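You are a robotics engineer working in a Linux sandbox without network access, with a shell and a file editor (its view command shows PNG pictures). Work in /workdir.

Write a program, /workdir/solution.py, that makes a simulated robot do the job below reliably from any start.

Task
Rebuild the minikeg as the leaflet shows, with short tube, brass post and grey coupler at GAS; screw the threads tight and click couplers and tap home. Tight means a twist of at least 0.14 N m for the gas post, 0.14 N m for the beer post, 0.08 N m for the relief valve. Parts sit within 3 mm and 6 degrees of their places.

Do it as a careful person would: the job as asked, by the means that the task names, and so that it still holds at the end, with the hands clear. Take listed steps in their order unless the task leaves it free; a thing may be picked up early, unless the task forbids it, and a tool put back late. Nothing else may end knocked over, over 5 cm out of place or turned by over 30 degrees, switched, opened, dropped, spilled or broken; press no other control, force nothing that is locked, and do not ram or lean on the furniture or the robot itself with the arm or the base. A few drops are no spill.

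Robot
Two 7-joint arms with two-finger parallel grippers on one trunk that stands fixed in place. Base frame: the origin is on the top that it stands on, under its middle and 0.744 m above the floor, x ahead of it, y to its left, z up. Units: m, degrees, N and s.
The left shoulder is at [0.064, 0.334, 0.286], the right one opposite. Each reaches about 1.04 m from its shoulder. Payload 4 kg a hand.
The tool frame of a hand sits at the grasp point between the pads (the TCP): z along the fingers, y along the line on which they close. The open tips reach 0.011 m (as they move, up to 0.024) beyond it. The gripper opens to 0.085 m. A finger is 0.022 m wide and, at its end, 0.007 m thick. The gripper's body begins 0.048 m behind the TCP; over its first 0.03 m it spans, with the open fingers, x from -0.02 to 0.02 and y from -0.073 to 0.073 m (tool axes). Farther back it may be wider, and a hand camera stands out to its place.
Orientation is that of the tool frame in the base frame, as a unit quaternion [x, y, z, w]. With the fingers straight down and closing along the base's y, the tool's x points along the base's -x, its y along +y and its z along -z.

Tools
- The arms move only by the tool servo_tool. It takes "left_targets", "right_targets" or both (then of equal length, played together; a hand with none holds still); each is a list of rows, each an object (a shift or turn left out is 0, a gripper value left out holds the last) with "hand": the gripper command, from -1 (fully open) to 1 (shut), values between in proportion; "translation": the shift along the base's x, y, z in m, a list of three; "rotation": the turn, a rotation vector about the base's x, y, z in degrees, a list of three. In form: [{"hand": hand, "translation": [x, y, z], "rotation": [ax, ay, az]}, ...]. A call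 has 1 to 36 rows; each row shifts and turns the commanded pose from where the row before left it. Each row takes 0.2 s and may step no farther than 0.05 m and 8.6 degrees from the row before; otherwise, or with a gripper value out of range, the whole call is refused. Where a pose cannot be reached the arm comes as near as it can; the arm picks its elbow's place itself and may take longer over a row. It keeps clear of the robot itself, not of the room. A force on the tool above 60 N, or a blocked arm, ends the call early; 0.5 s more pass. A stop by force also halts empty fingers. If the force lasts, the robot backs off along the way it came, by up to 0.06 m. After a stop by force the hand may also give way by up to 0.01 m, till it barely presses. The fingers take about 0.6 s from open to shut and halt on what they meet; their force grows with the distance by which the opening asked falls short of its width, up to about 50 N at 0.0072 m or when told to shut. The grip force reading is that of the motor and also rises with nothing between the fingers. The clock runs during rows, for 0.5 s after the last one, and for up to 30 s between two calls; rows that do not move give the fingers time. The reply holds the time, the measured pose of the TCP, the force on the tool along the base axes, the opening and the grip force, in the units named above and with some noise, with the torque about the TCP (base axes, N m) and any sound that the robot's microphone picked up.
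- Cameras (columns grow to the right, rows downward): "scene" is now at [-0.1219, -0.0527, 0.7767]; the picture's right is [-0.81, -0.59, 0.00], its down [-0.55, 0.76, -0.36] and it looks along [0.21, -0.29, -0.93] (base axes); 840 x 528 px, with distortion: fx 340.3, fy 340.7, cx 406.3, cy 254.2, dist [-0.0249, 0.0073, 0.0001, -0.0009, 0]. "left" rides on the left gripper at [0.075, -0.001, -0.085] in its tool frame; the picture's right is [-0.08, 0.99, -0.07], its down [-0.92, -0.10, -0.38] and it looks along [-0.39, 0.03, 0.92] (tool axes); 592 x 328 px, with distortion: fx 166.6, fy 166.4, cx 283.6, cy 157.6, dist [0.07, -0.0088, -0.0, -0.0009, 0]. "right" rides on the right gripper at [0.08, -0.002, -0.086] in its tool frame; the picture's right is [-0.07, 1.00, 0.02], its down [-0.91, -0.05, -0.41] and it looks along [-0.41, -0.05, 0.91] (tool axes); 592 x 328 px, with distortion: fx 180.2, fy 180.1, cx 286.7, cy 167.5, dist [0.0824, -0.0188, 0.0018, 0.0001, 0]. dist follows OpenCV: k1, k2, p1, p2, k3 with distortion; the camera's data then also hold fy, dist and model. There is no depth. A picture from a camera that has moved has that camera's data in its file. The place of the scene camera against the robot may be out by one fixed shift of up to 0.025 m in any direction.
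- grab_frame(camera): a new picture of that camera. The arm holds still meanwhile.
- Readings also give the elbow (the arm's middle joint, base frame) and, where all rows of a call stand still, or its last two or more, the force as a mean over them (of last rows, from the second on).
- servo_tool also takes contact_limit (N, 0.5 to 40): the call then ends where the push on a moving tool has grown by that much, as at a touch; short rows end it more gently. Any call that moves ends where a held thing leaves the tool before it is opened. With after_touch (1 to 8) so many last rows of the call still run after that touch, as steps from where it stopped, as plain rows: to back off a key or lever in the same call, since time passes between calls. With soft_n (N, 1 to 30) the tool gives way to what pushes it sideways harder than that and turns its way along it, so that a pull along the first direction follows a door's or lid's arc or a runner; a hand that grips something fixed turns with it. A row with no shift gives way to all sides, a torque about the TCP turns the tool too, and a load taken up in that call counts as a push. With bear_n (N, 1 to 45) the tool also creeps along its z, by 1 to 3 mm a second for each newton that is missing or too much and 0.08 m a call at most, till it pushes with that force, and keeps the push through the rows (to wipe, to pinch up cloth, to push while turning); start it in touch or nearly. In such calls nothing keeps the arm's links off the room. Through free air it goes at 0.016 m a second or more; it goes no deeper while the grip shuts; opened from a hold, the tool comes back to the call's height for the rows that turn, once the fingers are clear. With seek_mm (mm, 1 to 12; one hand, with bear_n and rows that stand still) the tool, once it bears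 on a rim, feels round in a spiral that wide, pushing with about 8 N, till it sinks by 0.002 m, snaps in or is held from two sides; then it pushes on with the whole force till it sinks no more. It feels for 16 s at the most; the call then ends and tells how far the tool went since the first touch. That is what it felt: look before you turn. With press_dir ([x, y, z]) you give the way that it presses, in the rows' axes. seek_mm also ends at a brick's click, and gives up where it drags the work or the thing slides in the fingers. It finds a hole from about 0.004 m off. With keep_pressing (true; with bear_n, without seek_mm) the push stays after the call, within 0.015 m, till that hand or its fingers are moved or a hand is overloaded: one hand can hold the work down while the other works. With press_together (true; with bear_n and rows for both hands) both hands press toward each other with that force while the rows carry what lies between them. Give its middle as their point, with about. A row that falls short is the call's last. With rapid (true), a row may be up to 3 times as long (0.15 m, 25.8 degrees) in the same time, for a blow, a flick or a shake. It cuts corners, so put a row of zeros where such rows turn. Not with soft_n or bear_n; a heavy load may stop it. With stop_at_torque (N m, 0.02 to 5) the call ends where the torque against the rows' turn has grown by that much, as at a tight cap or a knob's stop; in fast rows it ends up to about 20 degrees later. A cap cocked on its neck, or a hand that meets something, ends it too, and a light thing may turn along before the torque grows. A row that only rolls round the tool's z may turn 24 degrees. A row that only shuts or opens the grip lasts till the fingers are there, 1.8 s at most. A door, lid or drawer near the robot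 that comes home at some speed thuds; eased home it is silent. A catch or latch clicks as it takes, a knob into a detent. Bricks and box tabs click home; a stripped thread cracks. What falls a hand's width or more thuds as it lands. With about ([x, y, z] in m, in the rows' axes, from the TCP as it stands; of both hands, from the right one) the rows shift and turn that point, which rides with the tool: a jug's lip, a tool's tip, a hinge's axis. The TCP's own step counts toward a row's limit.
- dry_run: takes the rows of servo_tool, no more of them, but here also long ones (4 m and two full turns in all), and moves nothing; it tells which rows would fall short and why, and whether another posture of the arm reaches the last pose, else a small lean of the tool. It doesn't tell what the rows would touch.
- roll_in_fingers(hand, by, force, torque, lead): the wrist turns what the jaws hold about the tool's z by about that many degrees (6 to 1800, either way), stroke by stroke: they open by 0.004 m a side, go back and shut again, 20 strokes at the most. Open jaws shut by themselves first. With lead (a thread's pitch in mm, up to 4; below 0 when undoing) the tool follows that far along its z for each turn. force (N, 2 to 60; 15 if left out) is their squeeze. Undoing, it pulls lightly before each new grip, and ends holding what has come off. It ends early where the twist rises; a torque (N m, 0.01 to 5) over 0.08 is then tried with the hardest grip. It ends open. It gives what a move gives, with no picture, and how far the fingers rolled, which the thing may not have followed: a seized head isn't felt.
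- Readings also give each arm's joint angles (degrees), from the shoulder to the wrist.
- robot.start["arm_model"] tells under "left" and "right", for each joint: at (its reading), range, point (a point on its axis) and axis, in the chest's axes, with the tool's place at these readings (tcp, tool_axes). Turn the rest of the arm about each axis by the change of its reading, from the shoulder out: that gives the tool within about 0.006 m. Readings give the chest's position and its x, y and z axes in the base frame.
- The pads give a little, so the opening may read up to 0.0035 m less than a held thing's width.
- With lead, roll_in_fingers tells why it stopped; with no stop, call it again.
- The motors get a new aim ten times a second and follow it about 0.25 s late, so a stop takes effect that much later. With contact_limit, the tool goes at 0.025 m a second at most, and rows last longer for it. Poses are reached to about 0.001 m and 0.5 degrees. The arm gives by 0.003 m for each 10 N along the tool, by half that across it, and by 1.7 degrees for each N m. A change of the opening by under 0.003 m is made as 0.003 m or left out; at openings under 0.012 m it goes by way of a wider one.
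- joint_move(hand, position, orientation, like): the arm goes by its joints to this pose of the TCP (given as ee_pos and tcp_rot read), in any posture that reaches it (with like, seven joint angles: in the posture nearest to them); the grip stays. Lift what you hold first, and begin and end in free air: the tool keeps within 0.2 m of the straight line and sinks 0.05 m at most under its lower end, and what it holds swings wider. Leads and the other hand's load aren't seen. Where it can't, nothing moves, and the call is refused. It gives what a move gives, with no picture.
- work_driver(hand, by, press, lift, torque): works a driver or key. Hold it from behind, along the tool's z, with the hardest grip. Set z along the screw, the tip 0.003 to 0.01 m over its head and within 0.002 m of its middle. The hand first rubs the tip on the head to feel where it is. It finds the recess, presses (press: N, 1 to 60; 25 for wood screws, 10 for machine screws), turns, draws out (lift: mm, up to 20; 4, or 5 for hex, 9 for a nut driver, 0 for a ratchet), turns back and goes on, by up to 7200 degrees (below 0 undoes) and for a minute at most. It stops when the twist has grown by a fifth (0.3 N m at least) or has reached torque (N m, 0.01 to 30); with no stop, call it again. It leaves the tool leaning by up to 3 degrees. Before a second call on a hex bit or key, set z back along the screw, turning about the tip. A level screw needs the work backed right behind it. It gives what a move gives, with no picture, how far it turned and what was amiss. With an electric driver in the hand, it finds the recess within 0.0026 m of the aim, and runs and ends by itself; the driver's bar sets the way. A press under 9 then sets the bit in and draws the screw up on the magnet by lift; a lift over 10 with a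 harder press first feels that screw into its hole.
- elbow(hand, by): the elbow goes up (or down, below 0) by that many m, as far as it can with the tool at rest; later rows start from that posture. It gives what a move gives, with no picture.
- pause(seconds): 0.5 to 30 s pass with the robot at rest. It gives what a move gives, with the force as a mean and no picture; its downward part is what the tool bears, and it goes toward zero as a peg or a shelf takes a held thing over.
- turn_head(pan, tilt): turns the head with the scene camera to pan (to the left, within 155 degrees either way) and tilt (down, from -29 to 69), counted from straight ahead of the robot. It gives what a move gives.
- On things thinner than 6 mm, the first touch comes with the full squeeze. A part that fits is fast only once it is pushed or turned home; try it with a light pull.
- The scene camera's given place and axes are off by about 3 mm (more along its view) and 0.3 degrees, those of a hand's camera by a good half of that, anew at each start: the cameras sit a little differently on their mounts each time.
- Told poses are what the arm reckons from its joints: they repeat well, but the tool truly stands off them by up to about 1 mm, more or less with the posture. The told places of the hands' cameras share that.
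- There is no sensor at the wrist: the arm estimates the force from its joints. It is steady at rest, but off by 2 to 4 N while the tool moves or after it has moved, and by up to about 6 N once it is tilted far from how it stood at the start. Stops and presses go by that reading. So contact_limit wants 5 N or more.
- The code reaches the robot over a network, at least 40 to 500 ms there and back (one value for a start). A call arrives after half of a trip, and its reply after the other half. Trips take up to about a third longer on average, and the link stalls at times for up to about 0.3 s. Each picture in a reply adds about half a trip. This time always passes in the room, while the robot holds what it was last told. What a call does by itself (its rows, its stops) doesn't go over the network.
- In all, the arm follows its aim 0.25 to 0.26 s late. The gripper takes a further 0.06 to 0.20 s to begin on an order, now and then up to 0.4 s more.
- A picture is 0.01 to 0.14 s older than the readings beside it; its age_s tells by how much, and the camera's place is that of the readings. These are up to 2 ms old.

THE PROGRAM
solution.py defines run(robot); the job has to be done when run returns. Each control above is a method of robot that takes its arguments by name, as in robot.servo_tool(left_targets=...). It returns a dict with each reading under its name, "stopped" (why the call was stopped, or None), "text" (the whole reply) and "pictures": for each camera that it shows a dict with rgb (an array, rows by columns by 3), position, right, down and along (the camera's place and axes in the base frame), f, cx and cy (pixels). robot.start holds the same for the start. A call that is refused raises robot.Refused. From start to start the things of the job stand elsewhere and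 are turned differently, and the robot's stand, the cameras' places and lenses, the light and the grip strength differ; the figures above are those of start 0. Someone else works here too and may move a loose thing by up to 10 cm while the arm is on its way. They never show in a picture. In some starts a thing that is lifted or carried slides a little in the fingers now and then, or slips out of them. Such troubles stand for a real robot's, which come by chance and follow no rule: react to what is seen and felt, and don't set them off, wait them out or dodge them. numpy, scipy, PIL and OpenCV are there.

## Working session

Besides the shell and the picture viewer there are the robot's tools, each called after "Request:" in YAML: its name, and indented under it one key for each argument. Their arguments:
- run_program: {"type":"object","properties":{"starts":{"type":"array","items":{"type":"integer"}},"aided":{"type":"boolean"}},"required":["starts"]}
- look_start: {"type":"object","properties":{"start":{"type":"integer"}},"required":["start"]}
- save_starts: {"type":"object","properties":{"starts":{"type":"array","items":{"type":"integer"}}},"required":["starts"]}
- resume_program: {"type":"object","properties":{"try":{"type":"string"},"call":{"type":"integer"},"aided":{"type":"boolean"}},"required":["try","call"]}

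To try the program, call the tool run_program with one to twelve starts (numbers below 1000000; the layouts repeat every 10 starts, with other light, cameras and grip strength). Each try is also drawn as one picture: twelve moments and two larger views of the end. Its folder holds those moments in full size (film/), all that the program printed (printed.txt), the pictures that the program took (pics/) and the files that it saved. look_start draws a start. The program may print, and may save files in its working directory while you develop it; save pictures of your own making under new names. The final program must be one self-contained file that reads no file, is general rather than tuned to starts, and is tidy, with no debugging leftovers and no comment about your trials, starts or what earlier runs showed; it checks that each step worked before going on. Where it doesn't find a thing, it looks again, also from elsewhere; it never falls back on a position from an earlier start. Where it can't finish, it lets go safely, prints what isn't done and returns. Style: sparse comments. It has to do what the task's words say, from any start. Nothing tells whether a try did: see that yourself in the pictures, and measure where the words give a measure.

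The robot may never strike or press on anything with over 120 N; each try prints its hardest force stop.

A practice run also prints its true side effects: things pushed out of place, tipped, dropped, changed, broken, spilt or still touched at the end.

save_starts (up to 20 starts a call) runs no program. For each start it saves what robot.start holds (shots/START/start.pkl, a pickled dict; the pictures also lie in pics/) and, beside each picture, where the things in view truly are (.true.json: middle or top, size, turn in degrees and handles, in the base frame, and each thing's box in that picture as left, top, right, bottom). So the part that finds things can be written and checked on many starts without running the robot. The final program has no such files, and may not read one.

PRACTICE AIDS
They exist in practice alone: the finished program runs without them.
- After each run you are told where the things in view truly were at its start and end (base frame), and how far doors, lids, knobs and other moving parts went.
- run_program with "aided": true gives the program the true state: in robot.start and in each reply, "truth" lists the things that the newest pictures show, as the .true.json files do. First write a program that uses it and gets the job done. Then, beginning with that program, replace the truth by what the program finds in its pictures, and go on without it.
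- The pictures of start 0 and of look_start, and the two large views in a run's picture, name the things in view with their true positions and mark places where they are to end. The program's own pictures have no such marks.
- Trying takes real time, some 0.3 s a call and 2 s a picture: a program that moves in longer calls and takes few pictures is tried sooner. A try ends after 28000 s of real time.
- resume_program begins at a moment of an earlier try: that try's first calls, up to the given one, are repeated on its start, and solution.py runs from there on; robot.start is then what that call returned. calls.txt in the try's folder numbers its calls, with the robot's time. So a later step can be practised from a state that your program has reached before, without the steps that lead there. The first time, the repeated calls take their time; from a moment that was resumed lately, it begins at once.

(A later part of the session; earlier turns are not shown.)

```bash
cd /workdir; cat src/40_motion.py
```

```text
# ---------------------------------------------------------------- the robot

def tip_reach(opening):
    """How far the fingertips stand beyond the TCP."""
    return -0.0327 + np.sqrt(0.05715 ** 2 - (opening / 2 - 0.0057) ** 2)


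def hand_balls(opening):
    """Balls (x, y, z, radius) that cover the hand; the first PAD_BALLS of them are the pads."""
    half, tip = opening / 2, tip_reach(opening)
    pads = [(x, s * (half + 0.0035), tip - z, 0.0045) for s in (-1, 1) for x in (-0.007, 0.007) for z in (0.005, 0.017, 0.029)]
    near, far = np.array([half + 0.012, tip - 0.05]), np.array([0.046 + 0.13 * opening, -0.062 - 0.17 * opening])
    links = [(0, s * y, z, 0.021) for s in (-1, 1) for y, z in np.linspace(near, far, 3)]
    body = [(0, -0.02, -0.07, 0.026), (0, 0.02, -0.07, 0.026), (-0.044, 0, -0.094, 0.021), (0.08, 0, -0.095, 0.031)]
    body += [(0.062, y, -0.152, 0.027) for y in (-0.03, 0, 0.03)] + [(0, 0, -z, 0.045) for z in (0.122, 0.16, 0.2, 0.24)]
    return np.array(pads + links + body)


PAD_BALLS, WIDE = 12, 0.085


def part_balls(kind):
    """Balls that cover a part, in its own frame."""
    balls = []
    for solid in SHAPES[kind]:
        if solid.paint != 'hole':
            axis = solid.normals[-1]
            along = (solid.corners - solid.middle) @ axis
            radius = np.linalg.norm(solid.corners - solid.middle - along[:, None] * axis, axis=1).max()
            inset = min(radius, np.ptp(along) / 2)
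            for s in np.linspace(along.min() + inset, along.max() - inset, int(np.ptp(along) / 0.015) + 1):
                balls.append([*(solid.middle + s * axis), radius])
    return np.array(balls)


@dataclass
class Obstacle:
    """A box, or a cylinder round its z, with its middle at T."""
    T: np.ndarray
    half: np.ndarray
    round: bool = False

    def distance(self, points):
        local = np.abs((points - self.T[:3, 3]) @ self.T[:3, :3])
        x, y, z = np.moveaxis(local, -1, 0)
        over = [np.hypot(x, y) - self.half[0]] if self.round else [x - self.half[0], y - self.half[1]]
        over = np.array(over + [z - self.half[2]])
        return np.sqrt((np.maximum(over, 0) ** 2).sum(0)) + np.minimum(over.max(0), 0)

    def hides(self, eye, points):
        """Whether the obstacle stands between the eye and each point."""
        start, ends = apply(inverse(self.T), eye), apply(inverse(self.T), points)
        rate = ends - start + 1e-12
        a, b = (-self.half - start) / rate, (self.half - start) / rate
        enter, leave = np.minimum(a, b), np.maximum(a, b)
        if self.round:
            square = (rate[..., :2] ** 2).sum(-1)
            middle = -(rate[..., :2] @ start[:2]) / square
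            chord = middle ** 2 - (start[:2] @ start[:2] - self.half[0] ** 2) / square
            chord = np.where(chord > 0, np.sqrt(np.abs(chord)), -9)
            enter[..., :2], leave[..., :2] = (middle - chord)[..., None], (middle + chord)[..., None]
        return np.maximum(enter.max(-1), 0) < np.minimum(leave.min(-1), 1)


def column(foot, radius, height):
    return Obstacle(pose(np.add(foot, height / 2 * UP)), np.array([radius, radius, height / 2]), True)


def rod(a, b, radius):
    axis = unit(b - a)
    across = np.cross(UP, axis)
    T = pose((a + b) / 2, unit(across + 1e-9) * np.arccos(np.clip(axis[2], -1, 1)))
    return Obstacle(T, np.array([radius, radius, np.linalg.norm(b - a) / 2]), True)


def finger_boxes(tool, opening):
    """Boxes round what a hand's camera sees of its own gripper."""
    half, tip = opening / 2, tip_reach(opening)
    boxes = [Obstacle(pose([0, 0, -0.078]), np.array([0.022, 0.05, 0.033]))]
    for s in (-1, 1):
        near, far = np.array([0, s * (half + 0.012), tip - 0.04]), np.array([0, s * (0.032 + 0.13 * opening), -0.075])
        link = pose((near + far) / 2) @ spin('x', -np.degrees(np.arctan2(*(near - far)[1:])))
        boxes += [Obstacle(pose([0, s * (half + 0.0035), tip - 0.025]), np.array([0.012, 0.0047, 0.025])),
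                  Obstacle(pose([0, s * (half + 0.011), tip - 0.03]), np.array([0.009, 0.007, 0.026])),
                  Obstacle(link, np.array([0.021, 0.017, np.linalg.norm(near - far) / 2 + 0.008]))]
    return [Obstacle(tool @ b.T, b.half) for b in boxes]


MAST = [column([0, 0, 0], 0.055, 0.12), Obstacle(pose([-0.005, 0, 0.14]), np.array([0.075, 0.04, 0.08])),
        rod(np.array([0, 0, 0.15]), np.array([-0.15, 0, 0.72]), 0.028), column([-0.14, 0, 0.68], 0.13, 0.25)]


class Link:
    """The robot's controls, their newest readings, and how many push fits have been heard to click and not to pop."""

    def __init__(self, robot):
        self.robot = robot
        self.readings = dict(robot.start)
        self.knocks = self.clicks = 0

    def call(self, control, **arguments):
        try:
            reply = getattr(self.robot, control)(**arguments)
        except self.robot.Refused as refusal:
            raise Trouble(f'{control} was refused: {refusal}')
        self.readings.update(reply)
        heard = str(reply.get('heard'))
        self.clicks += heard.count('snap') + heard.count('click') - heard.count('pop')
        return reply


class Arm:
    """One arm: its readings, its kinematics and its plain moves. The aim is the pose last commanded."""

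    def __init__(self, link, name):
        self.link, self.name = link, name
        start = link.robot.start
        model = start['arm_model'][name]
        origin, axes = np.array(start['chest position']), np.array(start['chest axes']).T
        self.zero = np.radians(model['at'])
        self.low, self.high = np.radians(model['range']).T
        self.pivots = origin + np.array(model['point']) @ axes.T
        self.axes = unit(np.array(model['axis']) @ axes.T)
        self.tcp, self.tool_axes = origin + axes @ model['tcp'], axes @ np.array(model['tool_axes']).T
        self.base = self.pivots[0] * [1, 1, 0]
        self.rest = self.base + [0.17, 0.29 * np.sign(self.base[1]), 0.36]
        self.plate = Obstacle(pose(self.base), np.array([0.054, 0.054, 0.02]))
        self.camera_fix = np.eye(4)
        self.aim, self.load = self.tool, None

    def reading(self, what):
        return np.array(self.link.readings[f'{self.name}_{what}'], float)

    @property
    def tool(self):
        T = pose(self.reading('ee_pos'))
        T[:3, :3] = Rotation.from_quat(self.reading('tcp_rot')).as_matrix()
        return T

    @property
    def joints(self):
        return np.radians(self.reading('joint angles'))

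    @property
    def opening(self):
        return float(self.reading('gripper_width'))

    def forward(self, q):
        """For each posture: the tool's pose, and a point on and the direction of each joint's axis."""
        change = np.atleast_2d(q) - self.zero
        R, t = np.tile(np.eye(3), (len(change), 1, 1)), np.zeros((len(change), 3))
        pivots, axes = [], []
        for pivot, axis, angle in zip(self.pivots, self.axes, change.T[:, :, None, None]):
            pivots.append(R @ pivot + t)
            axes.append(R @ axis)
            K = np.cross(np.eye(3), axis)
            R = R @ (np.eye(3) + np.sin(angle) * K + (1 - np.cos(angle)) * (K @ K))
            t = pivots[-1] - R @ pivot
        T = np.tile(np.eye(4), (len(change), 1, 1))
        T[:, :3, :3], T[:, :3, 3] = R @ self.tool_axes, R @ self.tcp + t
        return T, np.stack(pivots, 1), np.stack(axes, 1)

    def solve(self, goals, q, rounds=14):
        """Postures for tool poses, from the seeds q whose third joint is kept; also whether each is valid."""
        q = np.array(q, float)
        for _ in range(rounds):
            T, pivots, axes = self.forward(q)
            turn = Rotation.from_matrix(goals[:, :3, :3] @ T[:, :3, :3].transpose(0, 2, 1)).as_rotvec()
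            error = np.hstack([goals[:, :3, 3] - T[:, :3, 3], 0.3 * turn])
            J = np.concatenate([np.cross(axes, T[:, None, :3, 3] - pivots), 0.3 * axes], 2)
            J[:, 2] = 0
            step = (J @ np.linalg.solve(J.transpose(0, 2, 1) @ J + 5e-5 * np.eye(6), error[..., None]))[..., 0]
            q += step / np.maximum(1, np.abs(step).max(1, keepdims=True) / 0.7)
        q = (q + np.pi) % (2 * np.pi) - np.pi
        margin = np.radians([8, 5, 8, 1.2, 8, 4, 7])
        within = ((q > self.low + margin) & (q < self.high - margin)).all(1) & (q[:, 3] > np.radians(13))
        return q, within & (np.linalg.norm(error, axis=1) < 0.001)

    def seeds(self, goals, swivel):
        """Elbow-up postures close to those for the tool poses."""
        wrist = goals[:, :3, 3] - 0.31 * goals[:, :3, 2] - self.pivots[1]
        ahead = np.cross(self.axes[1], UP)
        out = np.hypot(wrist[:, 0], wrist[:, 1])
        span = np.clip(np.hypot(out, wrist[:, 2]), 0.2, 0.73)
        q = np.zeros((len(goals), 7))
        q[:, 0] = self.zero[0] + self.axes[0, 2] * (np.arctan2(wrist[:, 1], wrist[:, 0]) - np.arctan2(ahead[1], ahead[0]))
        q[:, 1] = np.arctan2(out, wrist[:, 2]) - np.arccos((0.421 ** 2 + span ** 2 - 0.314 ** 2) / (2 * 0.421 * span))
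        q[:, 3] = np.pi - np.arccos((0.421 ** 2 + 0.314 ** 2 - span ** 2) / (2 * 0.421 * 0.314))
        q[:, 2] = swivel
        T, _, axes = self.forward(q)
        bend = np.cross(T[:, :3, 2], goals[:, :3, 2])
        q[:, 4] = angle_about(axes[:, 4], axes[:, 5], bend)
        q[:, 5] = np.clip(np.arctan2(np.linalg.norm(bend, axis=1), (T[:, :3, 2] * goals[:, :3, 2]).sum(1)), 0.3, 2.2)
        T, _, axes = self.forward(q)
        q[:, 6] = angle_about(axes[:, 6], T[:, :3, 1], goals[:, :3, 1])
        return q

    def balls(self, q, opening, load=None):
        """Centres and radii of balls that cover pads, hand, load, forearm and upper arm, in this order."""
        T, pivots, _ = self.forward(q)
        hand = hand_balls(opening)
        if load is not None:
            carried = part_balls(load.kind)
            hand = np.vstack([hand, np.column_stack([apply(load.T, carried[:, :3]), carried[:, 3]])])
        centres = [hand[:, :3] @ T[:, :3, :3].transpose(0, 2, 1) + T[:, None, :3, 3]]
        for a, b, count in ((5, 3, 6), (3, 1, 7)):
            share = np.arange(count)[:, None] / count
            centres.append(pivots[:, None, a] * (1 - share) + pivots[:, None, b] * share)
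        return np.concatenate(centres, 1), np.concatenate([hand[:, 3], np.full(6, 0.055), np.full(7, 0.062)])

    def limbs(self):
        """The arm as it stands now, as obstacles."""
        T, pivots, _ = self.forward(self.joints)
        T, pivots = T[0], pivots[0]
        beyond = [(a - 0.05 * unit(b - a), b + 0.05 * unit(b - a)) for a, b in (pivots[[1, 3]], pivots[[3, 5]])]
        return [column(self.base, 0.05, 0.33), rod(*beyond[0], 0.06), rod(*beyond[1], 0.055),
                rod(apply(T, [0, 0, -0.35]), apply(T, [0, 0, -0.1]), 0.05),
                Obstacle(T @ pose([0.02, 0, -0.07]), np.array([0.08, 0.075, 0.1]))]

    def command(self, control, aim, **arguments):
        """Runs a move. A stop that it did not ask for is trouble, and a third knock ends the job."""
        stopped = self.link.call(control, **arguments)['stopped']
        self.aim = self.tool if stopped else aim
        if stopped and 'left the tool' in stopped:
            raise Trouble('it has slipped out of the hand')
        if stopped and not {'contact_limit', 'stop_at_torque'} & set(arguments):
            self.link.knocks += 1
            raise (Impasse if self.link.knocks > 2 else Trouble)(stopped)
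        return not stopped

    def slide(self, goal, step=0.04, **options):
        """Straight move of the tool; tells whether it ran to its end."""
        shift, turn = goal[:3, 3] - self.aim[:3, 3], np.degrees(turn_between(self.aim, goal))
        count = int(np.clip(np.ceil(max(np.linalg.norm(shift) / step, np.linalg.norm(turn) / 8)), 1, 36))
        rows = [{'translation': (shift / count).tolist(), 'rotation': (turn / count).tolist()}] * count
        return self.command('servo_tool', goal, **{f'{self.name}_targets': rows}, **options)

    def miss(self, goal):
        """Distance from a pose, with a turn counted at a lever of 0.1 m."""
        return np.linalg.norm(goal[:3, 3] - self.tool[:3, 3]) + 0.1 * np.linalg.norm(turn_between(self.tool, goal))

    def settle(self, goal):
        """Straight move through free air, checked at its end."""
        for _ in range(2):
            self.slide(goal, 0.015)
            if self.miss(goal) < 2.5 * MM:
                return
            self.aim = self.tool
        raise Trouble('the hand does not get to its place')

    def feel(self, goal):
        """Slow, straight move; tells whether it got there, and backs off from a touch."""
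        back = self.aim[:3, 3] - goal[:3, 3]
        if np.linalg.norm(back) < 0.1 * MM or self.slide(goal, 0.006, contact_limit=10):
            return True
        self.slide(pose(0.012 * unit(back)) @ self.aim)
        self.aim = self.tool
        return False

    @property
    def give(self):
        """How far the tool is held above its aim."""
        return self.tool[2, 3] - self.aim[2, 3]

    def lower(self, depth):
        """Lowers the tool in small steps, by that depth at most, till it rests lightly on something; tells whether it does."""
        end = self.aim[2, 3] - depth
        while self.give < 1.2 * MM:
            if self.aim[2, 3] < end + 0.1 * MM:
                return False
            self.slide(raised(self.aim, max(end - self.aim[2, 3], -2 * MM)))
        self.ease_off()
        return True

    def ease_off(self):
        self.slide(raised(self.aim, self.give - 0.3 * MM), 1.5 * MM)

    def rise(self, height):
        self.slide(raised(self.aim, height), 0.02)

    def set_opening(self, opening):
        rows = [{'hand': float(np.clip(1 - opening / 0.0425, -1, 1))}]
        self.command('servo_tool', self.aim, **{f'{self.name}_targets': rows})

    def roll(self, degrees, torque, lead):
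        """Grips, rolls clockwise and opens; gives the reason for a stop."""
        stopped = self.link.call('roll_in_fingers', hand=self.name, by=degrees, torque=torque, lead=lead)['stopped']
        self.aim = self.tool
        return stopped or ''

    def swing(self, q):
        """Move by the joints to a posture."""
        goal = self.forward(q)[0][0]
        self.command('joint_move', goal, hand=self.name, position=goal[:3, 3].tolist(), like=np.degrees(q).tolist(),
                     orientation=Rotation.from_matrix(goal[:3, :3]).as_quat().tolist())


@dataclass
class Approach:
    """A way to a tool pose: the posture at a hover above it, and the posture at the pose."""
    arm: Arm
    index: int
    goal: np.ndarray
    hover: np.ndarray
    posture: np.ndarray
    cost: float


class Planner:
    """Finds postures and paths that keep an arm clear of what is known to be in the room."""

    def __init__(self, arms, scene):
        self.arms, self.scene = arms, scene
        self.random = np.random.default_rng(0)

    def other(self, arm):
        return self.arms[1 - self.arms.index(arm)]

    def clearance(self, arm, q, opening, load=None, skip=(), moving=False):
        """For each posture, the smallest gap at the pads and load, and the smallest gap elsewhere."""
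        centres, radii = arm.balls(q, opening, load)
        hand = len(radii) - 13
        gaps = centres[..., 2] - self.scene.table_z
        low, high = centres.min((0, 1)), centres.max((0, 1))
        neighbour = self.other(arm).limbs()[:None if moving else 1]
        for obstacle in self.scene.obstacles(skip) + MAST + neighbour:
            if obstacle.distance((low + high) / 2) < np.linalg.norm(high - low) / 2 + 0.1:
                gaps = np.minimum(gaps, obstacle.distance(centres))
        gaps[:, :hand + 1] = np.minimum(gaps[:, :hand + 1], column(arm.base, 0.06, 0.34).distance(centres[:, :hand + 1]))
        upper = np.linalg.norm(centres[:, :hand, None] - centres[:, None, -7:], axis=-1).min(2) - 0.062
        gaps[:, :hand] = np.minimum(gaps[:, :hand], upper)
        gaps -= radii
        fine = np.r_[:PAD_BALLS, len(hand_balls(opening)):hand]
        return gaps[:, fine].min(1), np.delete(gaps[:, :-2], fine, 1).min(1)

    def approaches(self, arm, goals, opening, lift, load=None, skip=()):
        """Ways to those of the tool poses that the arm can reach straight down from a hover, best first."""
        goals = np.reshape(goals, (-1, 4, 4))
        swivels = np.radians([0, 30, -30, 65, -65])
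        index = np.tile(np.arange(len(goals)), len(swivels))
        swivel = np.repeat(swivels, len(goals))
        near = np.linalg.norm(goals[index, :3, 3] - 0.31 * goals[index, :3, 2] - arm.pivots[1], axis=1) < 0.75
        index, swivel = index[near], swivel[near]
        if not len(index):
            return []
        q, ok = arm.solve(goals[index], arm.seeds(goals[index], swivel))
        index, q = index[ok], q[ok]
        if not len(index):
            return []
        hover, ok = arm.solve(pose(lift * UP) @ goals[index], q, 7)
        ok &= (np.abs(hover - q).max(1) < 1.0) & (np.minimum(q[:, 5], hover[:, 5]) > np.radians(10))
        index, q, hover = index[ok], q[ok], hover[ok]
        if not len(index):
            return []
        steps = np.linspace(0, 1, 2 + int(lift / 0.03))[:, None, None] if lift else np.zeros((1, 1, 1))
        fine, wide = self.clearance(arm, (q + steps * (hover - q)).reshape(-1, 7), opening, None, skip)
        fine, wide = fine.reshape(len(steps), -1).min(0), wide.reshape(len(steps), -1).min(0)
        ok = (fine > 0) & (wide > 0.002) if lift else (fine > 0.018) & (wide > 0.008)
        if load is not None:
            ok &= self.clearance(arm, hover, opening, load, skip)[0] > 0.003
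        to_limit = np.degrees(np.minimum(np.minimum(q, hover) - arm.low, arm.high - np.maximum(q, hover)))
        cost = (0.25 * np.abs(hover - arm.joints).max(1) + 0.5 * np.abs(q[:, 2]) + (np.clip(1 - to_limit / 25, 0, 1) ** 2).sum(1)
                + 3 * np.clip(1 - wide / 0.03, 0, 1) ** 2 + np.clip(1 - q[:, 5] / 0.5, 0, 1))
        order = [i for i in np.argsort(cost) if ok[i]]
        best = {index[i]: i for i in reversed(order)}
        return [Approach(arm, index[i], goals[index[i]], hover[i], q[i], cost[i]) for i in order if best[index[i]] == i]

    def detours(self, arm, start, goal, count):
        """Postures over those given and between them, with the hand higher."""
        shares = np.r_[[0] * 3, [1] * 3, [0.5] * 3, np.clip(self.random.uniform(-0.3, 1.3, count), 0, 1)][:, None]
        shifts = np.vstack([np.outer([0.05, 0.12, 0.2] * 3, UP), self.random.uniform([-0.15, -0.15, 0.03], [0.15, 0.15, 0.35], (count, 3))])
        seeds = start + shares * (goal - start)
        poses, (first, last) = arm.forward(seeds)[0], arm.forward([start, goal])[0][:, :3, 3]
        poses[:, :3, 3] = first + shares * (last - first) + shifts
        found, ok = arm.solve(poses, seeds)
        return found[ok & (np.abs(found - seeds).max(1) < 2)]

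    def route(self, arm, start, goal, opening, load, moving=False):
        """Postures to pass on the way between two; a load stays over the table."""
        ends = np.array([start, goal])
        levers = np.array([0.6, 0.6, 0.3, 0.55, 0.25, 0.33, 0.1])

        def gaps(q):
            return np.minimum(*self.clearance(arm, q, opening, load, moving=moving))
        end_gaps, end_places = gaps(ends), arm.forward(ends)[0][:, :3, 3]

        def free(q, margin):
            places = arm.forward(q)[0][:, :3, 3]
            apart = np.linalg.norm(places[:, None] - end_places, axis=2)
            clear = gaps(q) > np.minimum(margin, (np.minimum(end_gaps, 0.02) - 0.003 + 0.2 * apart).min(1))
            inside = self.scene.inside_table
            return clear & (load is None or inside(places) > min(margin, inside(end_places).min() - 0.01))

        def joined(a, b, margin):
            return free(np.linspace(a, b, 8 + int(np.linalg.norm((a - b) * levers) / 0.015)), margin).all()

        if joined(*ends, 0.025):
            return ends
        for count, margin in ((12, 0.025), (40, 0.018), (70, 0.008)):
            vias = np.vstack([ends, self.detours(arm, *ends, count)])
            nodes = vias[free(vias, margin)]
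            lengths = np.linalg.norm((nodes[:, None] - nodes) * levers, axis=2) + 0.08
            for share in (0.5, 0.25, 0.75):
                a, b = np.nonzero(np.triu(np.isfinite(lengths)))
                blocked = ~free(nodes[a] + share * (nodes[b] - nodes[a]), margin)
                lengths[a[blocked], b[blocked]] = lengths[b[blocked], a[blocked]] = np.inf
            while (onward := dijkstra(lengths, indices=1, return_predecessors=True)[1])[0] >= 0:
                path = [0]
                while path[-1] != 1 and joined(nodes[path[-1]], nodes[onward[path[-1]]], margin):
                    path.append(onward[path[-1]])
                if path[-1] == 1:
                    return nodes[path]
                lengths[path[-1], onward[path[-1]]] = lengths[onward[path[-1]], path[-1]] = np.inf
        return []

    def travel(self, arm, goal):
        """Moves the arm to a posture, if a path leads there."""
        path = self.route(arm, arm.joints, goal, arm.opening, arm.load, moving=True)
        for a, b in zip(path, path[1:]):
            hops = int(np.ceil(np.abs(b - a)[:6].max() / 0.8 + 1e-6))
            for q in np.linspace(a, b, hops + 1)[1:]:
                if np.abs(q - arm.joints).max() > 0.005:
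                    arm.swing(q)
        return len(path) > 0


def from_above(at, direction):
    """Tool pose with the fingers down and the camera's side toward a direction in degrees."""
    return pose(at) @ spin('z', direction) @ spin('x', 180)
```

```bash
cd /workdir; cat src/30_vision.py src/50_scene.py src/55_match.py
```

```text
# ---------------------------------------------------------------- pictures

BINS = 12


def sample(image, uv):
    count = uv.size // 2
    flat = np.zeros(((count // 1024 + 1) * 1024, 2), np.float32)
    flat[:count] = uv.reshape(-1, 2)
    values = cv2.remap(image, flat.reshape(-1, 1024, 2), None, cv2.INTER_LINEAR)
    return values.reshape(len(flat), -1)[:count].reshape(uv.shape[:-1] + image.shape[2:])


def blur(image, sigma):
    return cv2.GaussianBlur(image, (0, 0), sigma)


class View:
    """A picture with its camera, its colour edges and the solids known to hide parts of it."""

    def __init__(self, picture, tool=None):
        u, _, vt = np.linalg.svd(np.column_stack([picture['right'], picture['down'], picture['along']]))
        self.T = pose(picture['position'])
        self.T[:3, :3] = u @ vt
        self.tool = tool
        self.focal = np.array([picture['f'], picture.get('fy', picture['f'])], float)
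        self.centre = np.array([picture['cx'], picture['cy']], float)
        self.dist = np.array(picture.get('dist', np.zeros(5)), float)
        self.rgb = np.asarray(picture['rgb'], np.float32)[..., :3]
        self.size = np.array(self.rgb.shape[1::-1])
        self.usable = np.zeros(self.rgb.shape[:2], np.float32)
        self.usable[3:-3, 3:-3] = 1
        self.widest = np.linalg.norm(self.undistort(np.array([[0, 0], [1, 0], [0, 1], [1, 1]]) * self.size), axis=1).max()
        self.tensor = self.edge_tensor()

    @property
    def eye(self):
        return self.T[:3, 3]

    def edge_tensor(self):
        """Per pixel, the xx, xy and yy energy of sharp colour edges in units of the picture's grain."""
        mix = np.array([[1, 1, 1], [1, -1, 0], [1, 1, -2]], np.float32) / np.sqrt([[3], [2], [6]], dtype=np.float32)
        image = self.rgb @ mix.T
        level = np.sqrt(blur(image[..., 0], 5) + 25)[..., None]

        def slopes(sigma):
            smooth = blur(image, sigma)
            return [cv2.Sobel(smooth, cv2.CV_32F, *d, ksize=1) / level for d in ((1, 0), (0, 1))]
        (gx, gy), (wx, wy) = slopes(0.9), slopes(3.0)
        grain = np.median(np.hypot(gx - wx, gy - wy).reshape(-1, 3), axis=0)
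        grain = np.hypot(grain, np.array([0.11, 0.04, 0.04], np.float32))
        gx, gy, wx, wy = gx / grain, gy / grain, wx / grain, wy / grain
        tensor = np.stack([(gx * gx).sum(2), (gx * gy).sum(2), (gy * gy).sum(2)], -1)
        broad = np.sqrt((wx * wx + wy * wy).sum(2) / (tensor[..., 0] + tensor[..., 2] + 1e-6))
        return tensor * (np.clip(1.1 - broad, 0, 0.7) ** 2 / 0.49)[..., None]

    def undistort(self, uv):
        K = np.array([[self.focal[0], 0, self.centre[0]], [0, self.focal[1], self.centre[1]], [0, 0, 1]])
        uv = np.asarray(uv, float).reshape(-1, 1, 2)
        return cv2.undistortPointsIter(uv, K, self.dist, None, None, (3, 40, 1e-6)).reshape(-1, 2)

    def rays(self, uv):
        flat = self.undistort(uv)
        return unit(np.column_stack([flat, np.ones(len(flat))]) @ self.T[:3, :3].T)

    def at_height(self, uv, z):
        rays = self.rays(uv)
        return self.eye + rays * (z - self.eye[2]) / np.minimum(rays[:, 2:], -1e-3)

    def project(self, points):
        local = (np.asarray(points, float) - self.eye) @ self.T[:3, :3]
        depth = np.maximum(local[..., 2], np.hypot(local[..., 0], local[..., 1]) / (1.15 * self.widest) + 1e-9)
        x, y = local[..., 0] / depth, local[..., 1] / depth
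        k1, k2, p1, p2, k3 = self.dist
        r2 = x * x + y * y
        gain = 1 + r2 * (k1 + r2 * (k2 + r2 * k3))
        bent = np.stack([x * gain + 2 * p1 * x * y + p2 * (r2 + 2 * x * x),
                         y * gain + 2 * p2 * x * y + p1 * (r2 + 2 * y * y)], -1)
        return np.where((depth > local[..., 2])[..., None], -1e3, bent * self.focal + self.centre)

    def mask(self, obstacles, level):
        """Marks as unusable the pixels in which one of the obstacles hides that level."""
        columns, rows = -(-self.size // 4)
        far = self.at_height(np.stack(np.meshgrid(np.arange(columns), np.arange(rows)), -1) * 4 + 1.5, level)
        hidden = np.any([o.hides(self.eye, far) for o in obstacles] + [np.zeros(len(far))], axis=0).reshape(rows, columns).astype(np.float32)
        self.usable[cv2.resize(hidden, None, fx=4, fy=4)[:self.size[1], :self.size[0]] > 0.2] = 0

    def shows(self, points, within=np.inf):
        """Whether each point is in plain sight, and no farther off than that."""
        return (sample(self.usable, self.project(points)) > 0.9) & (np.linalg.norm(points - self.eye, axis=-1) < within)

    def scale(self, point):
        """Pixels a metre at this point."""
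        return self.focal[0] / max((point - self.eye) @ self.T[:3, 2], 0.02)

    def edges_of(self, solids, T, step=2.0):
        """A body's outline in this picture: points on the body, pixels, normals, weights, outer or not."""
        scale = self.scale(apply(T, solids[0].middle))
        points, directions, weights, outer = outline(solids, apply(inverse(T), self.eye), step / scale)
        uv = self.project(apply(T, points))
        along = self.project(apply(T, points + 1e-5 * directions)) - uv
        normals = unit(along[:, ::-1] * [1, -1] + 1e-12)
        return points, uv, normals, weights * scale * np.where(outer, 1, 0.6), outer

    def strength(self, uv, normals):
        """Strength of the edges at these pixels that run across the normals."""
        xx, xy, yy = np.moveaxis(sample(self.tensor, uv), -1, 0)
        nx, ny = normals[..., 0], normals[..., 1]
        return np.sqrt(np.maximum((xx - yy) * (nx * nx - ny * ny) + 4 * xy * nx * ny, 0))

    @cached_property
    def evidence(self):
        """For each of BINS directions of the normal, how much each pixel speaks for an edge (below zero: against)."""
        grid = np.stack(np.meshgrid(*map(np.arange, self.size)), -1).astype(np.float32)
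        xx, xy, yy = np.moveaxis(self.tensor, -1, 0)
        maps = []
        for angle in np.arange(BINS) * np.pi / BINS:
            energy = np.maximum((xx - yy) * np.cos(2 * angle) + 2 * xy * np.sin(2 * angle), 0).astype(np.float32)
            normal = np.float32([np.cos(angle), np.sin(angle)])
            beside = np.maximum(*(cv2.remap(energy, grid + s * normal, None, cv2.INTER_LINEAR) for s in (-1, 1)))
            ridge = (energy >= beside) * energy / (energy + 12)
            maps.append(np.minimum(3.2 * blur(ridge, 1.2), 1) - 1.2 * blur(ridge, 5) - 0.2)
        return np.array(maps)

    def votes(self, uv, normals):
        """The evidence for edges at these pixels."""
        u, v = (np.clip(uv[..., i] + 0.5, 0, self.size[i] - 1).astype(int) for i in (0, 1))
        direction = np.round(np.arctan2(normals[..., 1], normals[..., 0]) * BINS / np.pi).astype(int) % BINS
        pixel = v * self.size[0] + u
        return self.evidence.take(direction * self.usable.size + pixel) * self.usable.take(pixel)

    def nearest_edges(self, uv, normals, reach):
        """Offset along each normal to the likeliest edge, and how sure that edge is (0 to 1)."""
        offsets = np.arange(-np.ceil(reach) - 0.5, np.ceil(reach) + 0.6, 0.5)
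        profile = self.strength(uv[:, None] + offsets[:, None] * normals[:, None], normals[:, None])
        before, peak, after = profile[:, :-2], profile[:, 1:-1], profile[:, 2:]
        where = offsets[1:-1] + 0.25 * (after - before) / np.maximum(2 * peak - before - after, 1e-6)
        sure = np.where((peak > before) & (peak >= after), peak ** 2 / (peak ** 2 + 12), 0)
        best = (sure * np.exp(-(np.clip(where, -99, 99) / reach) ** 2)).argmax(1)[:, None]
        sure = np.take_along_axis(sure, best, 1)[:, 0]
        return np.where(sure > 0, np.take_along_axis(where, best, 1)[:, 0], 0), sure


def refine(sights, spread, reaches=(4, 3, 2, 1.5, 1.2)):
    """Fits x to the edges, held near zero by its spread. A sight is a view, a body's solids and its pose as a function of x."""
    spread = np.asarray(spread, float)
    x = np.zeros(len(spread))
    for reach in reaches:
        rows, misses, trust = [], [], []
        for view, solids, place in sights:
            points, uv, normals, weights, _ = view.edges_of(solids, place(x))
            offset, sure = view.nearest_edges(uv, normals, reach)
            moved = view.project([apply(place(x + dx), points) for dx in np.diag(spread * 1e-3)]) - uv
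            rows.append(1e3 * (moved * normals).sum(-1).T)
            misses.append(offset)
            trust.append(sure * weights * (sample(view.usable, uv) > 0.9))
        J, miss, trust = np.vstack(rows), np.concatenate(misses), np.concatenate(trust)
        step = np.zeros(len(x))
        for width in (reach, reach / 2, reach / 3):
            w = 0.5 * trust / (1 + ((miss - J @ step) / width) ** 2)
            step = np.linalg.solve(J.T * w @ J + np.eye(len(x)), J.T * w @ miss - x / spread)
        x = x + step * spread
    return x


def support(views, solids, T):
    """Share of a body's visible outline that lies on edges, and the visible length in pixels."""
    gained = total = 0.0
    for view in views:
        _, uv, normals, weights, _ = view.edges_of(solids, T)
        offset, sure = view.nearest_edges(uv, normals, 1.5)
        weights = weights * (sample(view.usable, uv) > 0.9)
        gained += weights @ (sure * np.exp(-(offset / 1.2) ** 2))
        total += weights.sum()
    return gained / (total + 1e-9), total


def best_shift(views, solids, T, shifts):
    """The best of some small shifts of a body, with its vote."""
    total = np.zeros(len(shifts))
    for view in views:
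        points, uv, normals, weights, _ = view.edges_of(solids, T, 3.0)
        points = apply(T, np.vstack([solids[0].middle, points]))
        rates = (view.project(points + MM * np.eye(3)[:, None]) - view.project(points)) / MM
        moved = view.project(points[0] + shifts) - view.project(points[0])
        total += view.votes(uv + moved[:, None] + np.tensordot(shifts, rates[:, 1:] - rates[:, :1], 1), normals) @ weights
    return total.max(), pose(shifts[total.argmax()]) @ T


def disc(radius, step):
    """Level shifts that fill a circle."""
    line = np.arange(-(radius // step), radius // step + 1) * step
    shifts = np.stack(np.meshgrid(line, line, [0.0]), -1).reshape(-1, 3)
    return shifts[np.linalg.norm(shifts, axis=1) <= radius]


def colour(views, solids, T, paint):
    """Median colour of what the views show of a body's solids of that paint."""
    seen = [np.zeros((0, 3))]
    for view in views:
        eye = apply(inverse(T), view.eye)
        for solid in solids:
            if solid.paint == paint:
                points = solid.middle + (solid.corners - solid.middle) * np.array([0.3, 0.55, 0.8])[:, None, None]
                points = points.reshape(-1, 3)
                first = np.argmin([s.crossing(eye, points) for s in solids], axis=0) == solids.index(solid)
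                uv = view.project(apply(T, points[first]))
                seen.append(sample(view.rgb, uv)[sample(view.usable, uv) > 0.9])
    seen = np.vstack(seen)
    return np.median(seen, axis=0) if len(seen) else np.full(3, 128.0)


# ---------------------------------------------------------------- what is known of the room

@dataclass(eq=False)
class Part:
    """A part of the kit: its pose, how deep it stands in a hole, and how well the pictures bear it out."""
    kind: str
    T: np.ndarray
    buried: float = 0.0
    share: float = 0.0
    evidence: float = 0.0
    yellow: float = 0.0

    @cached_property
    def solids(self):
        return SHAPES[self.kind] + [Solid([(-1, 17), (self.buried / MM, 17)], 'hole', weight=0)] * bool(self.buried)

    @property
    def middle(self):
        return apply(self.T, [0, 0, LENGTH[self.kind] / 2])

    @property
    def spine(self):
        return apply(self.T, np.outer(np.linspace(0.1, 0.9, 5), LENGTH[self.kind] * UP))

    @property
    def foot(self):
        """Height of the lowest point."""
        return min(apply(self.T, s.corners)[:, 2].min() for s in SHAPES[self.kind] if s.paint != 'hole')

    def obstacles(self, margin=0.0):
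        found = []
        for solid in SHAPES[self.kind]:
            if solid.paint != 'hole':
                axis = solid.normals[-1]
                along = (solid.corners - solid.middle) @ axis
                radius = np.linalg.norm(solid.corners - solid.middle - along[:, None] * axis, axis=1).max()
                ends = [solid.middle + s * axis for s in (along.min() - margin, along.max() + margin)]
                found.append(rod(*apply(self.T, ends), radius + margin))
        return found


@dataclass(frozen=True)
class Seat:
    """Where a part goes. The heights are those of its foot in the keg's frame (mm): clear of what it
    goes over, on the rim if it misses, resting loose in the seat, and home."""
    kind: str
    port: str
    clear: float
    rim: float
    rests: float
    home: float
    turn: float = 0.0

    def at(self, scene, height):
        return scene.keg @ pose(PORTS[self.port] + height * MM * UP) @ spin('z', self.turn)


STEPS = [Seat('relief valve', 'lid', 153.4, 153.4, 149.8, 144.5),
         Seat('short tube', 'GAS', 153.4, 153.4, 112, 112), Seat('long tube', 'BEER', 153.4, 153.4, 29, 29),
         Seat('poppet', 'GAS', 156.2, 156.2, 148.7, 148.7), Seat('poppet', 'BEER', 156.2, 156.2, 148.7, 148.7),
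         Seat('gas post', 'GAS', 190, 153.4, 149, 143), Seat('beer post', 'BEER', 190, 153.4, 149, 143),
         Seat('gas coupler', 'GAS', 191, 191, 174.4, 173, 90), Seat('beer coupler', 'BEER', 191, 191, 174.4, 173),
         Seat('tap', 'BEER', 215, 215, 202, 200.6, -90)]
TWISTS = {'relief valve': 0.12, 'gas post': 0.2, 'beer post': 0.2}
PUSH_FITS = ('gas coupler', 'beer coupler', 'tap')


class Scene:
    """The furniture, the loose parts, and for each filled seat its part's pose in the keg's frame."""

    def __init__(self):
        self.table_z = 0.0
        self.table = self.leaflet = self.keg = None
        self.blocks, self.loose, self.fitted, self.unknown = [], [], {}, []

    def inside_table(self, points):
        """How far the points lie inside the table's edges."""
        return (TABLE / 2 - np.abs(apply(inverse(self.table), points)[..., :2])).min(-1)

    def empty_seats(self):
        return [seat for seat in STEPS if seat not in self.fitted]

    def below(self, seat):
        """The filled seats at a seat's port."""
        return [other for other in self.fitted if other.port == seat.port]

    def unsecured(self):
        """The seats whose parts merely rest there."""
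        return [seat for seat in self.fitted if seat.home == seat.rests and seat == self.below(seat)[-1]]

    def keg_solids(self):
        return KEG + [solid.moved(T) for seat, T in self.fitted.items() for solid in SHAPES[seat.kind]]

    def furniture(self):
        found = list(self.blocks)
        if self.leaflet is not None:
            found += [Obstacle(self.leaflet @ pose([-0.077, 0, 0.132]) @ spin('y', -30), np.array([0.01, 0.22, 0.162])),
                      Obstacle(self.leaflet @ pose([-0.15, 0, 0.1]), np.array([0.05, 0.222, 0.1]))]
        if self.keg is not None:
            found += [column(self.keg[:3, 3], KEG_RADIUS, 0.14), column(self.keg[:3, 3], 0.05, 0.15)]
        return found

    def obstacles(self, skip=()):
        found = self.furniture() + self.unknown
        if self.leaflet is not None:
            back = np.sign(self.table[:3, 0] @ -self.leaflet[:3, 0])
            found.append(Obstacle(self.table @ pose([back * (TABLE[0] / 2 + 0.48), 0, 0]), np.array([0.5, 2, 2])))
        parts = self.loose + [Part(seat.kind, self.keg @ T) for seat, T in self.fitted.items() if seat not in skip]
        return found + [o for part in parts if part not in skip for o in part.obstacles(1.5 * MM)]


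SWEEP_RANGE = 0.38


def sight_angle(picture, tool):
    """Degrees between the tool's z and the middle of the free part of a hand camera's picture."""
    along = tool[:3, :3].T @ picture['along']
    upper_edge = np.degrees(np.arctan2(-along[0], along[2]) - np.arctan(picture['cy'] / picture['f']))
    return max((upper_edge + 33) / 2, 10)


class Eyes:
    """Takes pictures, and moves a hand to where its camera sees a point."""

    def __init__(self, link, arms, planner):
        self.link, self.arms, self.planner, self.scene = link, arms, planner, planner.scene
        start = link.robot.start['pictures']
        self.mount = {arm: apply(inverse(arm.tool), start[arm.name]['position']) for arm in arms}
        self.sight = {arm: sight_angle(start[arm.name], arm.tool) for arm in arms}
        self.frame = {arm: View(start[arm.name], arm.tool) for arm in arms}
        for arm in arms:
            self.frame[arm].mask(finger_boxes(arm.tool, arm.opening), 0)

    def picture(self, camera):
        return self.link.call('grab_frame', camera=camera)['pictures'][camera]

    def from_head(self, pan):
        self.link.call('turn_head', pan=pan, tilt=66)
        view = View(self.picture('scene'))
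        view.mask(MAST[:3] + [o for arm in self.arms for o in arm.limbs()], 0)
        return view

    def from_hand(self, arm, level):
        """A picture of things at that height."""
        view = View(self.picture(arm.name), arm.tool)
        view.T = arm.tool @ arm.camera_fix @ inverse(arm.tool) @ view.T
        robot = finger_boxes(arm.tool, arm.opening) + arm.limbs()[:2] + self.planner.other(arm).limbs() + MAST[:3]
        load = Part(arm.load.kind, arm.tool @ arm.load.T).obstacles(2 * MM) if arm.load else []
        view.mask(robot + load + self.scene.furniture(), level)
        view.arm = arm
        return view

    def park(self, arm):
        if np.linalg.norm(arm.tool[:3, 3] - arm.rest) > 0.02:
            ways = self.planner.approaches(arm, [from_above(arm.rest, a) for a in range(0, 360, 30)], arm.opening, 0, arm.load)
            if not any(self.planner.travel(arm, way.hover) for way in ways[:4]):
                raise Trouble(f'no way to rest the {arm.name} arm')

    def go(self, ways):
        """Takes the first of the ways to whose hover a path leads."""
        for way in ways[:4]:
            self.park(self.planner.other(way.arm))
            if self.planner.travel(way.arm, way.hover):
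                return way
        raise Trouble('no clear path')

    def viewpoints(self, arm, point, distance, slant, unlike=()):
        """Ways to poses from which a hand camera sees a point, slant degrees off the vertical."""
        sight = spin('y', -self.sight[arm])[:3, 2]
        goals = []
        for direction in range(0, 360, 30):
            T = from_above([0, 0, 0], direction) @ spin('y', min(self.sight[arm] - slant, 0))
            eye = point - distance * T[:3, :3] @ sight
            blocked = any(o.hides(eye, point[None])[0] for o in self.scene.furniture() + MAST[:3] if o.distance(point) > 0.003)
            if not blocked and all(degrees_between(eye - point, view.eye - point) > 22 for view in unlike):
                goals.append(pose(eye - T[:3, :3] @ self.mount[arm]) @ T)
        return self.planner.approaches(arm, goals, arm.opening, 0, arm.load)

    def look(self, point, distance, slant, arms=None, unlike=()):
        """A picture of a point from about that distance, unlike the views given."""
        point = np.asarray(point, float)
        for farther, angle in ((0, slant), (0.035, slant), (0.035, 15), (0.08, 25), (0.08, 40), (0.15, 25), (0.15, 45), (0.25, 45)):
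            ways = [w for arm in arms or self.arms for w in self.viewpoints(arm, point, distance + farther, angle, unlike)]
            with suppress(Trouble):
                way = self.go(sorted(ways, key=lambda w: w.cost + 0.7 * flat_distance(w.arm.tool[:3, 3], point)))
                return self.from_hand(way.arm, point[2])
        raise Trouble('no viewpoint in reach')

    def sweep(self, centre, radius, views=(), least=5):
        """Pictures that, with those given, show the table round a place twice over."""
        scene, views = self.scene, list(views)
        fixtures = scene.furniture() + MAST[:3] + [column(arm.base, 0.05, 0.33) for arm in self.arms]
        points = disc(radius, 0.03) + [*centre[:2], scene.table_z + 0.01]
        points = points[(scene.inside_table(points) > 0.01) & np.all([o.distance(points) > 0.012 for o in fixtures], 0)]
        stations = [from_above(spot + [*centre[:2], scene.table_z + 0.19], a) for spot in disc(radius + 0.1, 0.1) for a in range(0, 360, 60)]
        options = []
        for arm in self.arms:
            for way in self.planner.approaches(arm, stations, arm.opening, 0, arm.load):
                seen = self.frame[arm].shows(apply(self.frame[arm].tool @ inverse(way.goal), points), SWEEP_RANGE)
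                for fixture in fixtures:
                    seen[seen] = ~fixture.hides(apply(way.goal, self.mount[arm]), points[seen])
                options.append((way, seen))
        times = sum((view.shows(points, SWEEP_RANGE) for view in views), np.zeros(len(points)))
        while True:
            wanted = np.maximum(2 - times, 0) ** 2
            options = [(way, seen) for way, seen in options if wanted @ seen >= least]
            if not options:
                return views
            options.sort(key=lambda option: wanted @ option[1] / (1.5 + option[0].cost + self.effort(option[0])))
            way, seen = options.pop()
            try:
                self.go([way])
                views.append(self.from_hand(way.arm, scene.table_z))
                times += np.maximum(views[-1].shows(points, SWEEP_RANGE), 0.5 * seen)
            except Trouble:
                options = [option for option in options if option[0].arm is not way.arm or np.abs(option[0].hover - way.hover)[:4].max() > 0.5]

    def effort(self, way):
        """Roughly, the radians that the arms have to turn for a way."""
        other = self.planner.other(way.arm)
        return np.abs(way.hover - way.arm.joints).max() + 3 * np.linalg.norm(other.tool[:3, 3] - other.rest)


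# ---------------------------------------------------------------- telling parts from pictures

# For each paint, a mix of the logarithms of red, green and blue, and how much it at least exceeds that of the surroundings.
PAINTS = {'red': ([1, -1, 0], 0.4), 'blue': ([-1, 0, 1], 0.4), 'brass': ([0, 1, -1], 0.22), 'steel': ([0, -1, 1], -0.22),
          'black': ([-1 / 3] * 3, 0.3), 'grey': ([1 / 3] * 3, -0.3)}
FOUND, GONE = 0.34, 0.22


def tint(views, part, paint):
    """Logarithm of the colour of the part's solids of that paint, against that of the surroundings."""
    points = part.middle + disc(0.06, 0.01)
    around = np.vstack([sample(view.rgb, view.project(points[view.shows(points)])) for view in views] + [[110, 110, 110]])
    return np.log((colour(views, part.solids, part.T, paint) + 5) / (np.median(around, axis=0) + 5))


def paint_margin(views, part, paint):
    """By how much the part's solids of that paint look the part; below zero if they do not."""
    mix, least = PAINTS[paint]
    return tint(views, part, paint) @ mix - least


def polish(views, part, shift=2 * MM, rise=0.5 * MM):
    """The part with its pose fitted to the edges, and with the evidence for it."""
    about = pose(part.middle)
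    start = inverse(about) @ part.T

    def place(x):
        return about @ pose(x[:3]) @ spin('z', x[3]) @ start
    T = place(refine([(view, part.solids, place) for view in views], [shift, shift, rise, 6], (3, 2, 1.5, 1.2)))
    share, length = support(views, part.solids, T)
    paints = {solid.paint for solid in part.solids} & set(PAINTS)
    off_colour = sum(np.clip(0.075 - paint_margin(views, replace(part, T=T), paint) / 2, 0, 0.15) for paint in paints)
    yellow = tint(views, replace(part, T=T), part.solids[0].paint) @ PAINTS['brass'][0]
    return replace(part, T=T, share=share - off_colour / 2, evidence=length * (share - off_colour - 0.25), yellow=yellow)


def stances(kinds, spot, depth=0.0):
    """The ways in which parts can rest on a spot, or stand in a hole that deep; each with the turn after which it looks the same."""
    if depth:
        sinks = {kind: min(SINKS[kind], depth) for kind in kinds if kind in SINKS}
        return [(Part(kind, pose(spot - sink * UP), sink), 360 * (kind == 'tap')) for kind, sink in sinks.items()]
    return [(Part(kind, pose(spot) @ resting(kind, tilt, roll)), period) for kind in kinds for tilt, roll, period in RESTS[kind]]


def turned_tries(views, part, yaws, shifts):
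    """The part at each of these turns with its best shift, the highest vote first."""
    about = pose(part.middle)
    tries = [best_shift(views, part.solids, about @ spin('z', yaw) @ inverse(about) @ part.T, shifts) for yaw in yaws]
    return [(vote, replace(part, T=T)) for vote, T in sorted(tries, key=lambda t: -t[0])]


def recognise(views, options, radius):
    """The likeliest poses, within a radius, of parts in the stances given."""
    pixel = 1 / max(view.scale(options[0][0].middle) for view in views)
    guesses = []
    for part, period in options:
        step = np.clip(np.degrees(8 * pixel / LENGTH[part.kind]), 4, 12)
        tries = turned_tries(views, part, np.arange(0, max(period, 1), step), disc(radius, 1.8 * pixel))
        unlike = [t for t in tries if np.linalg.norm(turn_between(t[1].T, tries[0][1].T)) > 0.6]
        for _, rough in tries[:2] + unlike[:1]:
            guesses += turned_tries(views, rough, step * np.linspace(-0.5, 0.5, 5 if period else 1), disc(3 * pixel, 0.7 * pixel))[:1]
    guesses.sort(key=lambda guess: -guess[0])
    return sorted((polish(views, part) for _, part in guesses[:10]), key=lambda part: -part.evidence)


def in_doubt(guesses):
    """Whether another kind of part, or one that points another way, explains the pictures almost as well."""
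    best = guesses[0]
    return any(other.evidence > 0.8 * best.evidence and (other.kind != best.kind or degrees_between(other.T[:3, 2], best.T[:3, 2]) > 30)
               for other in guesses)
```

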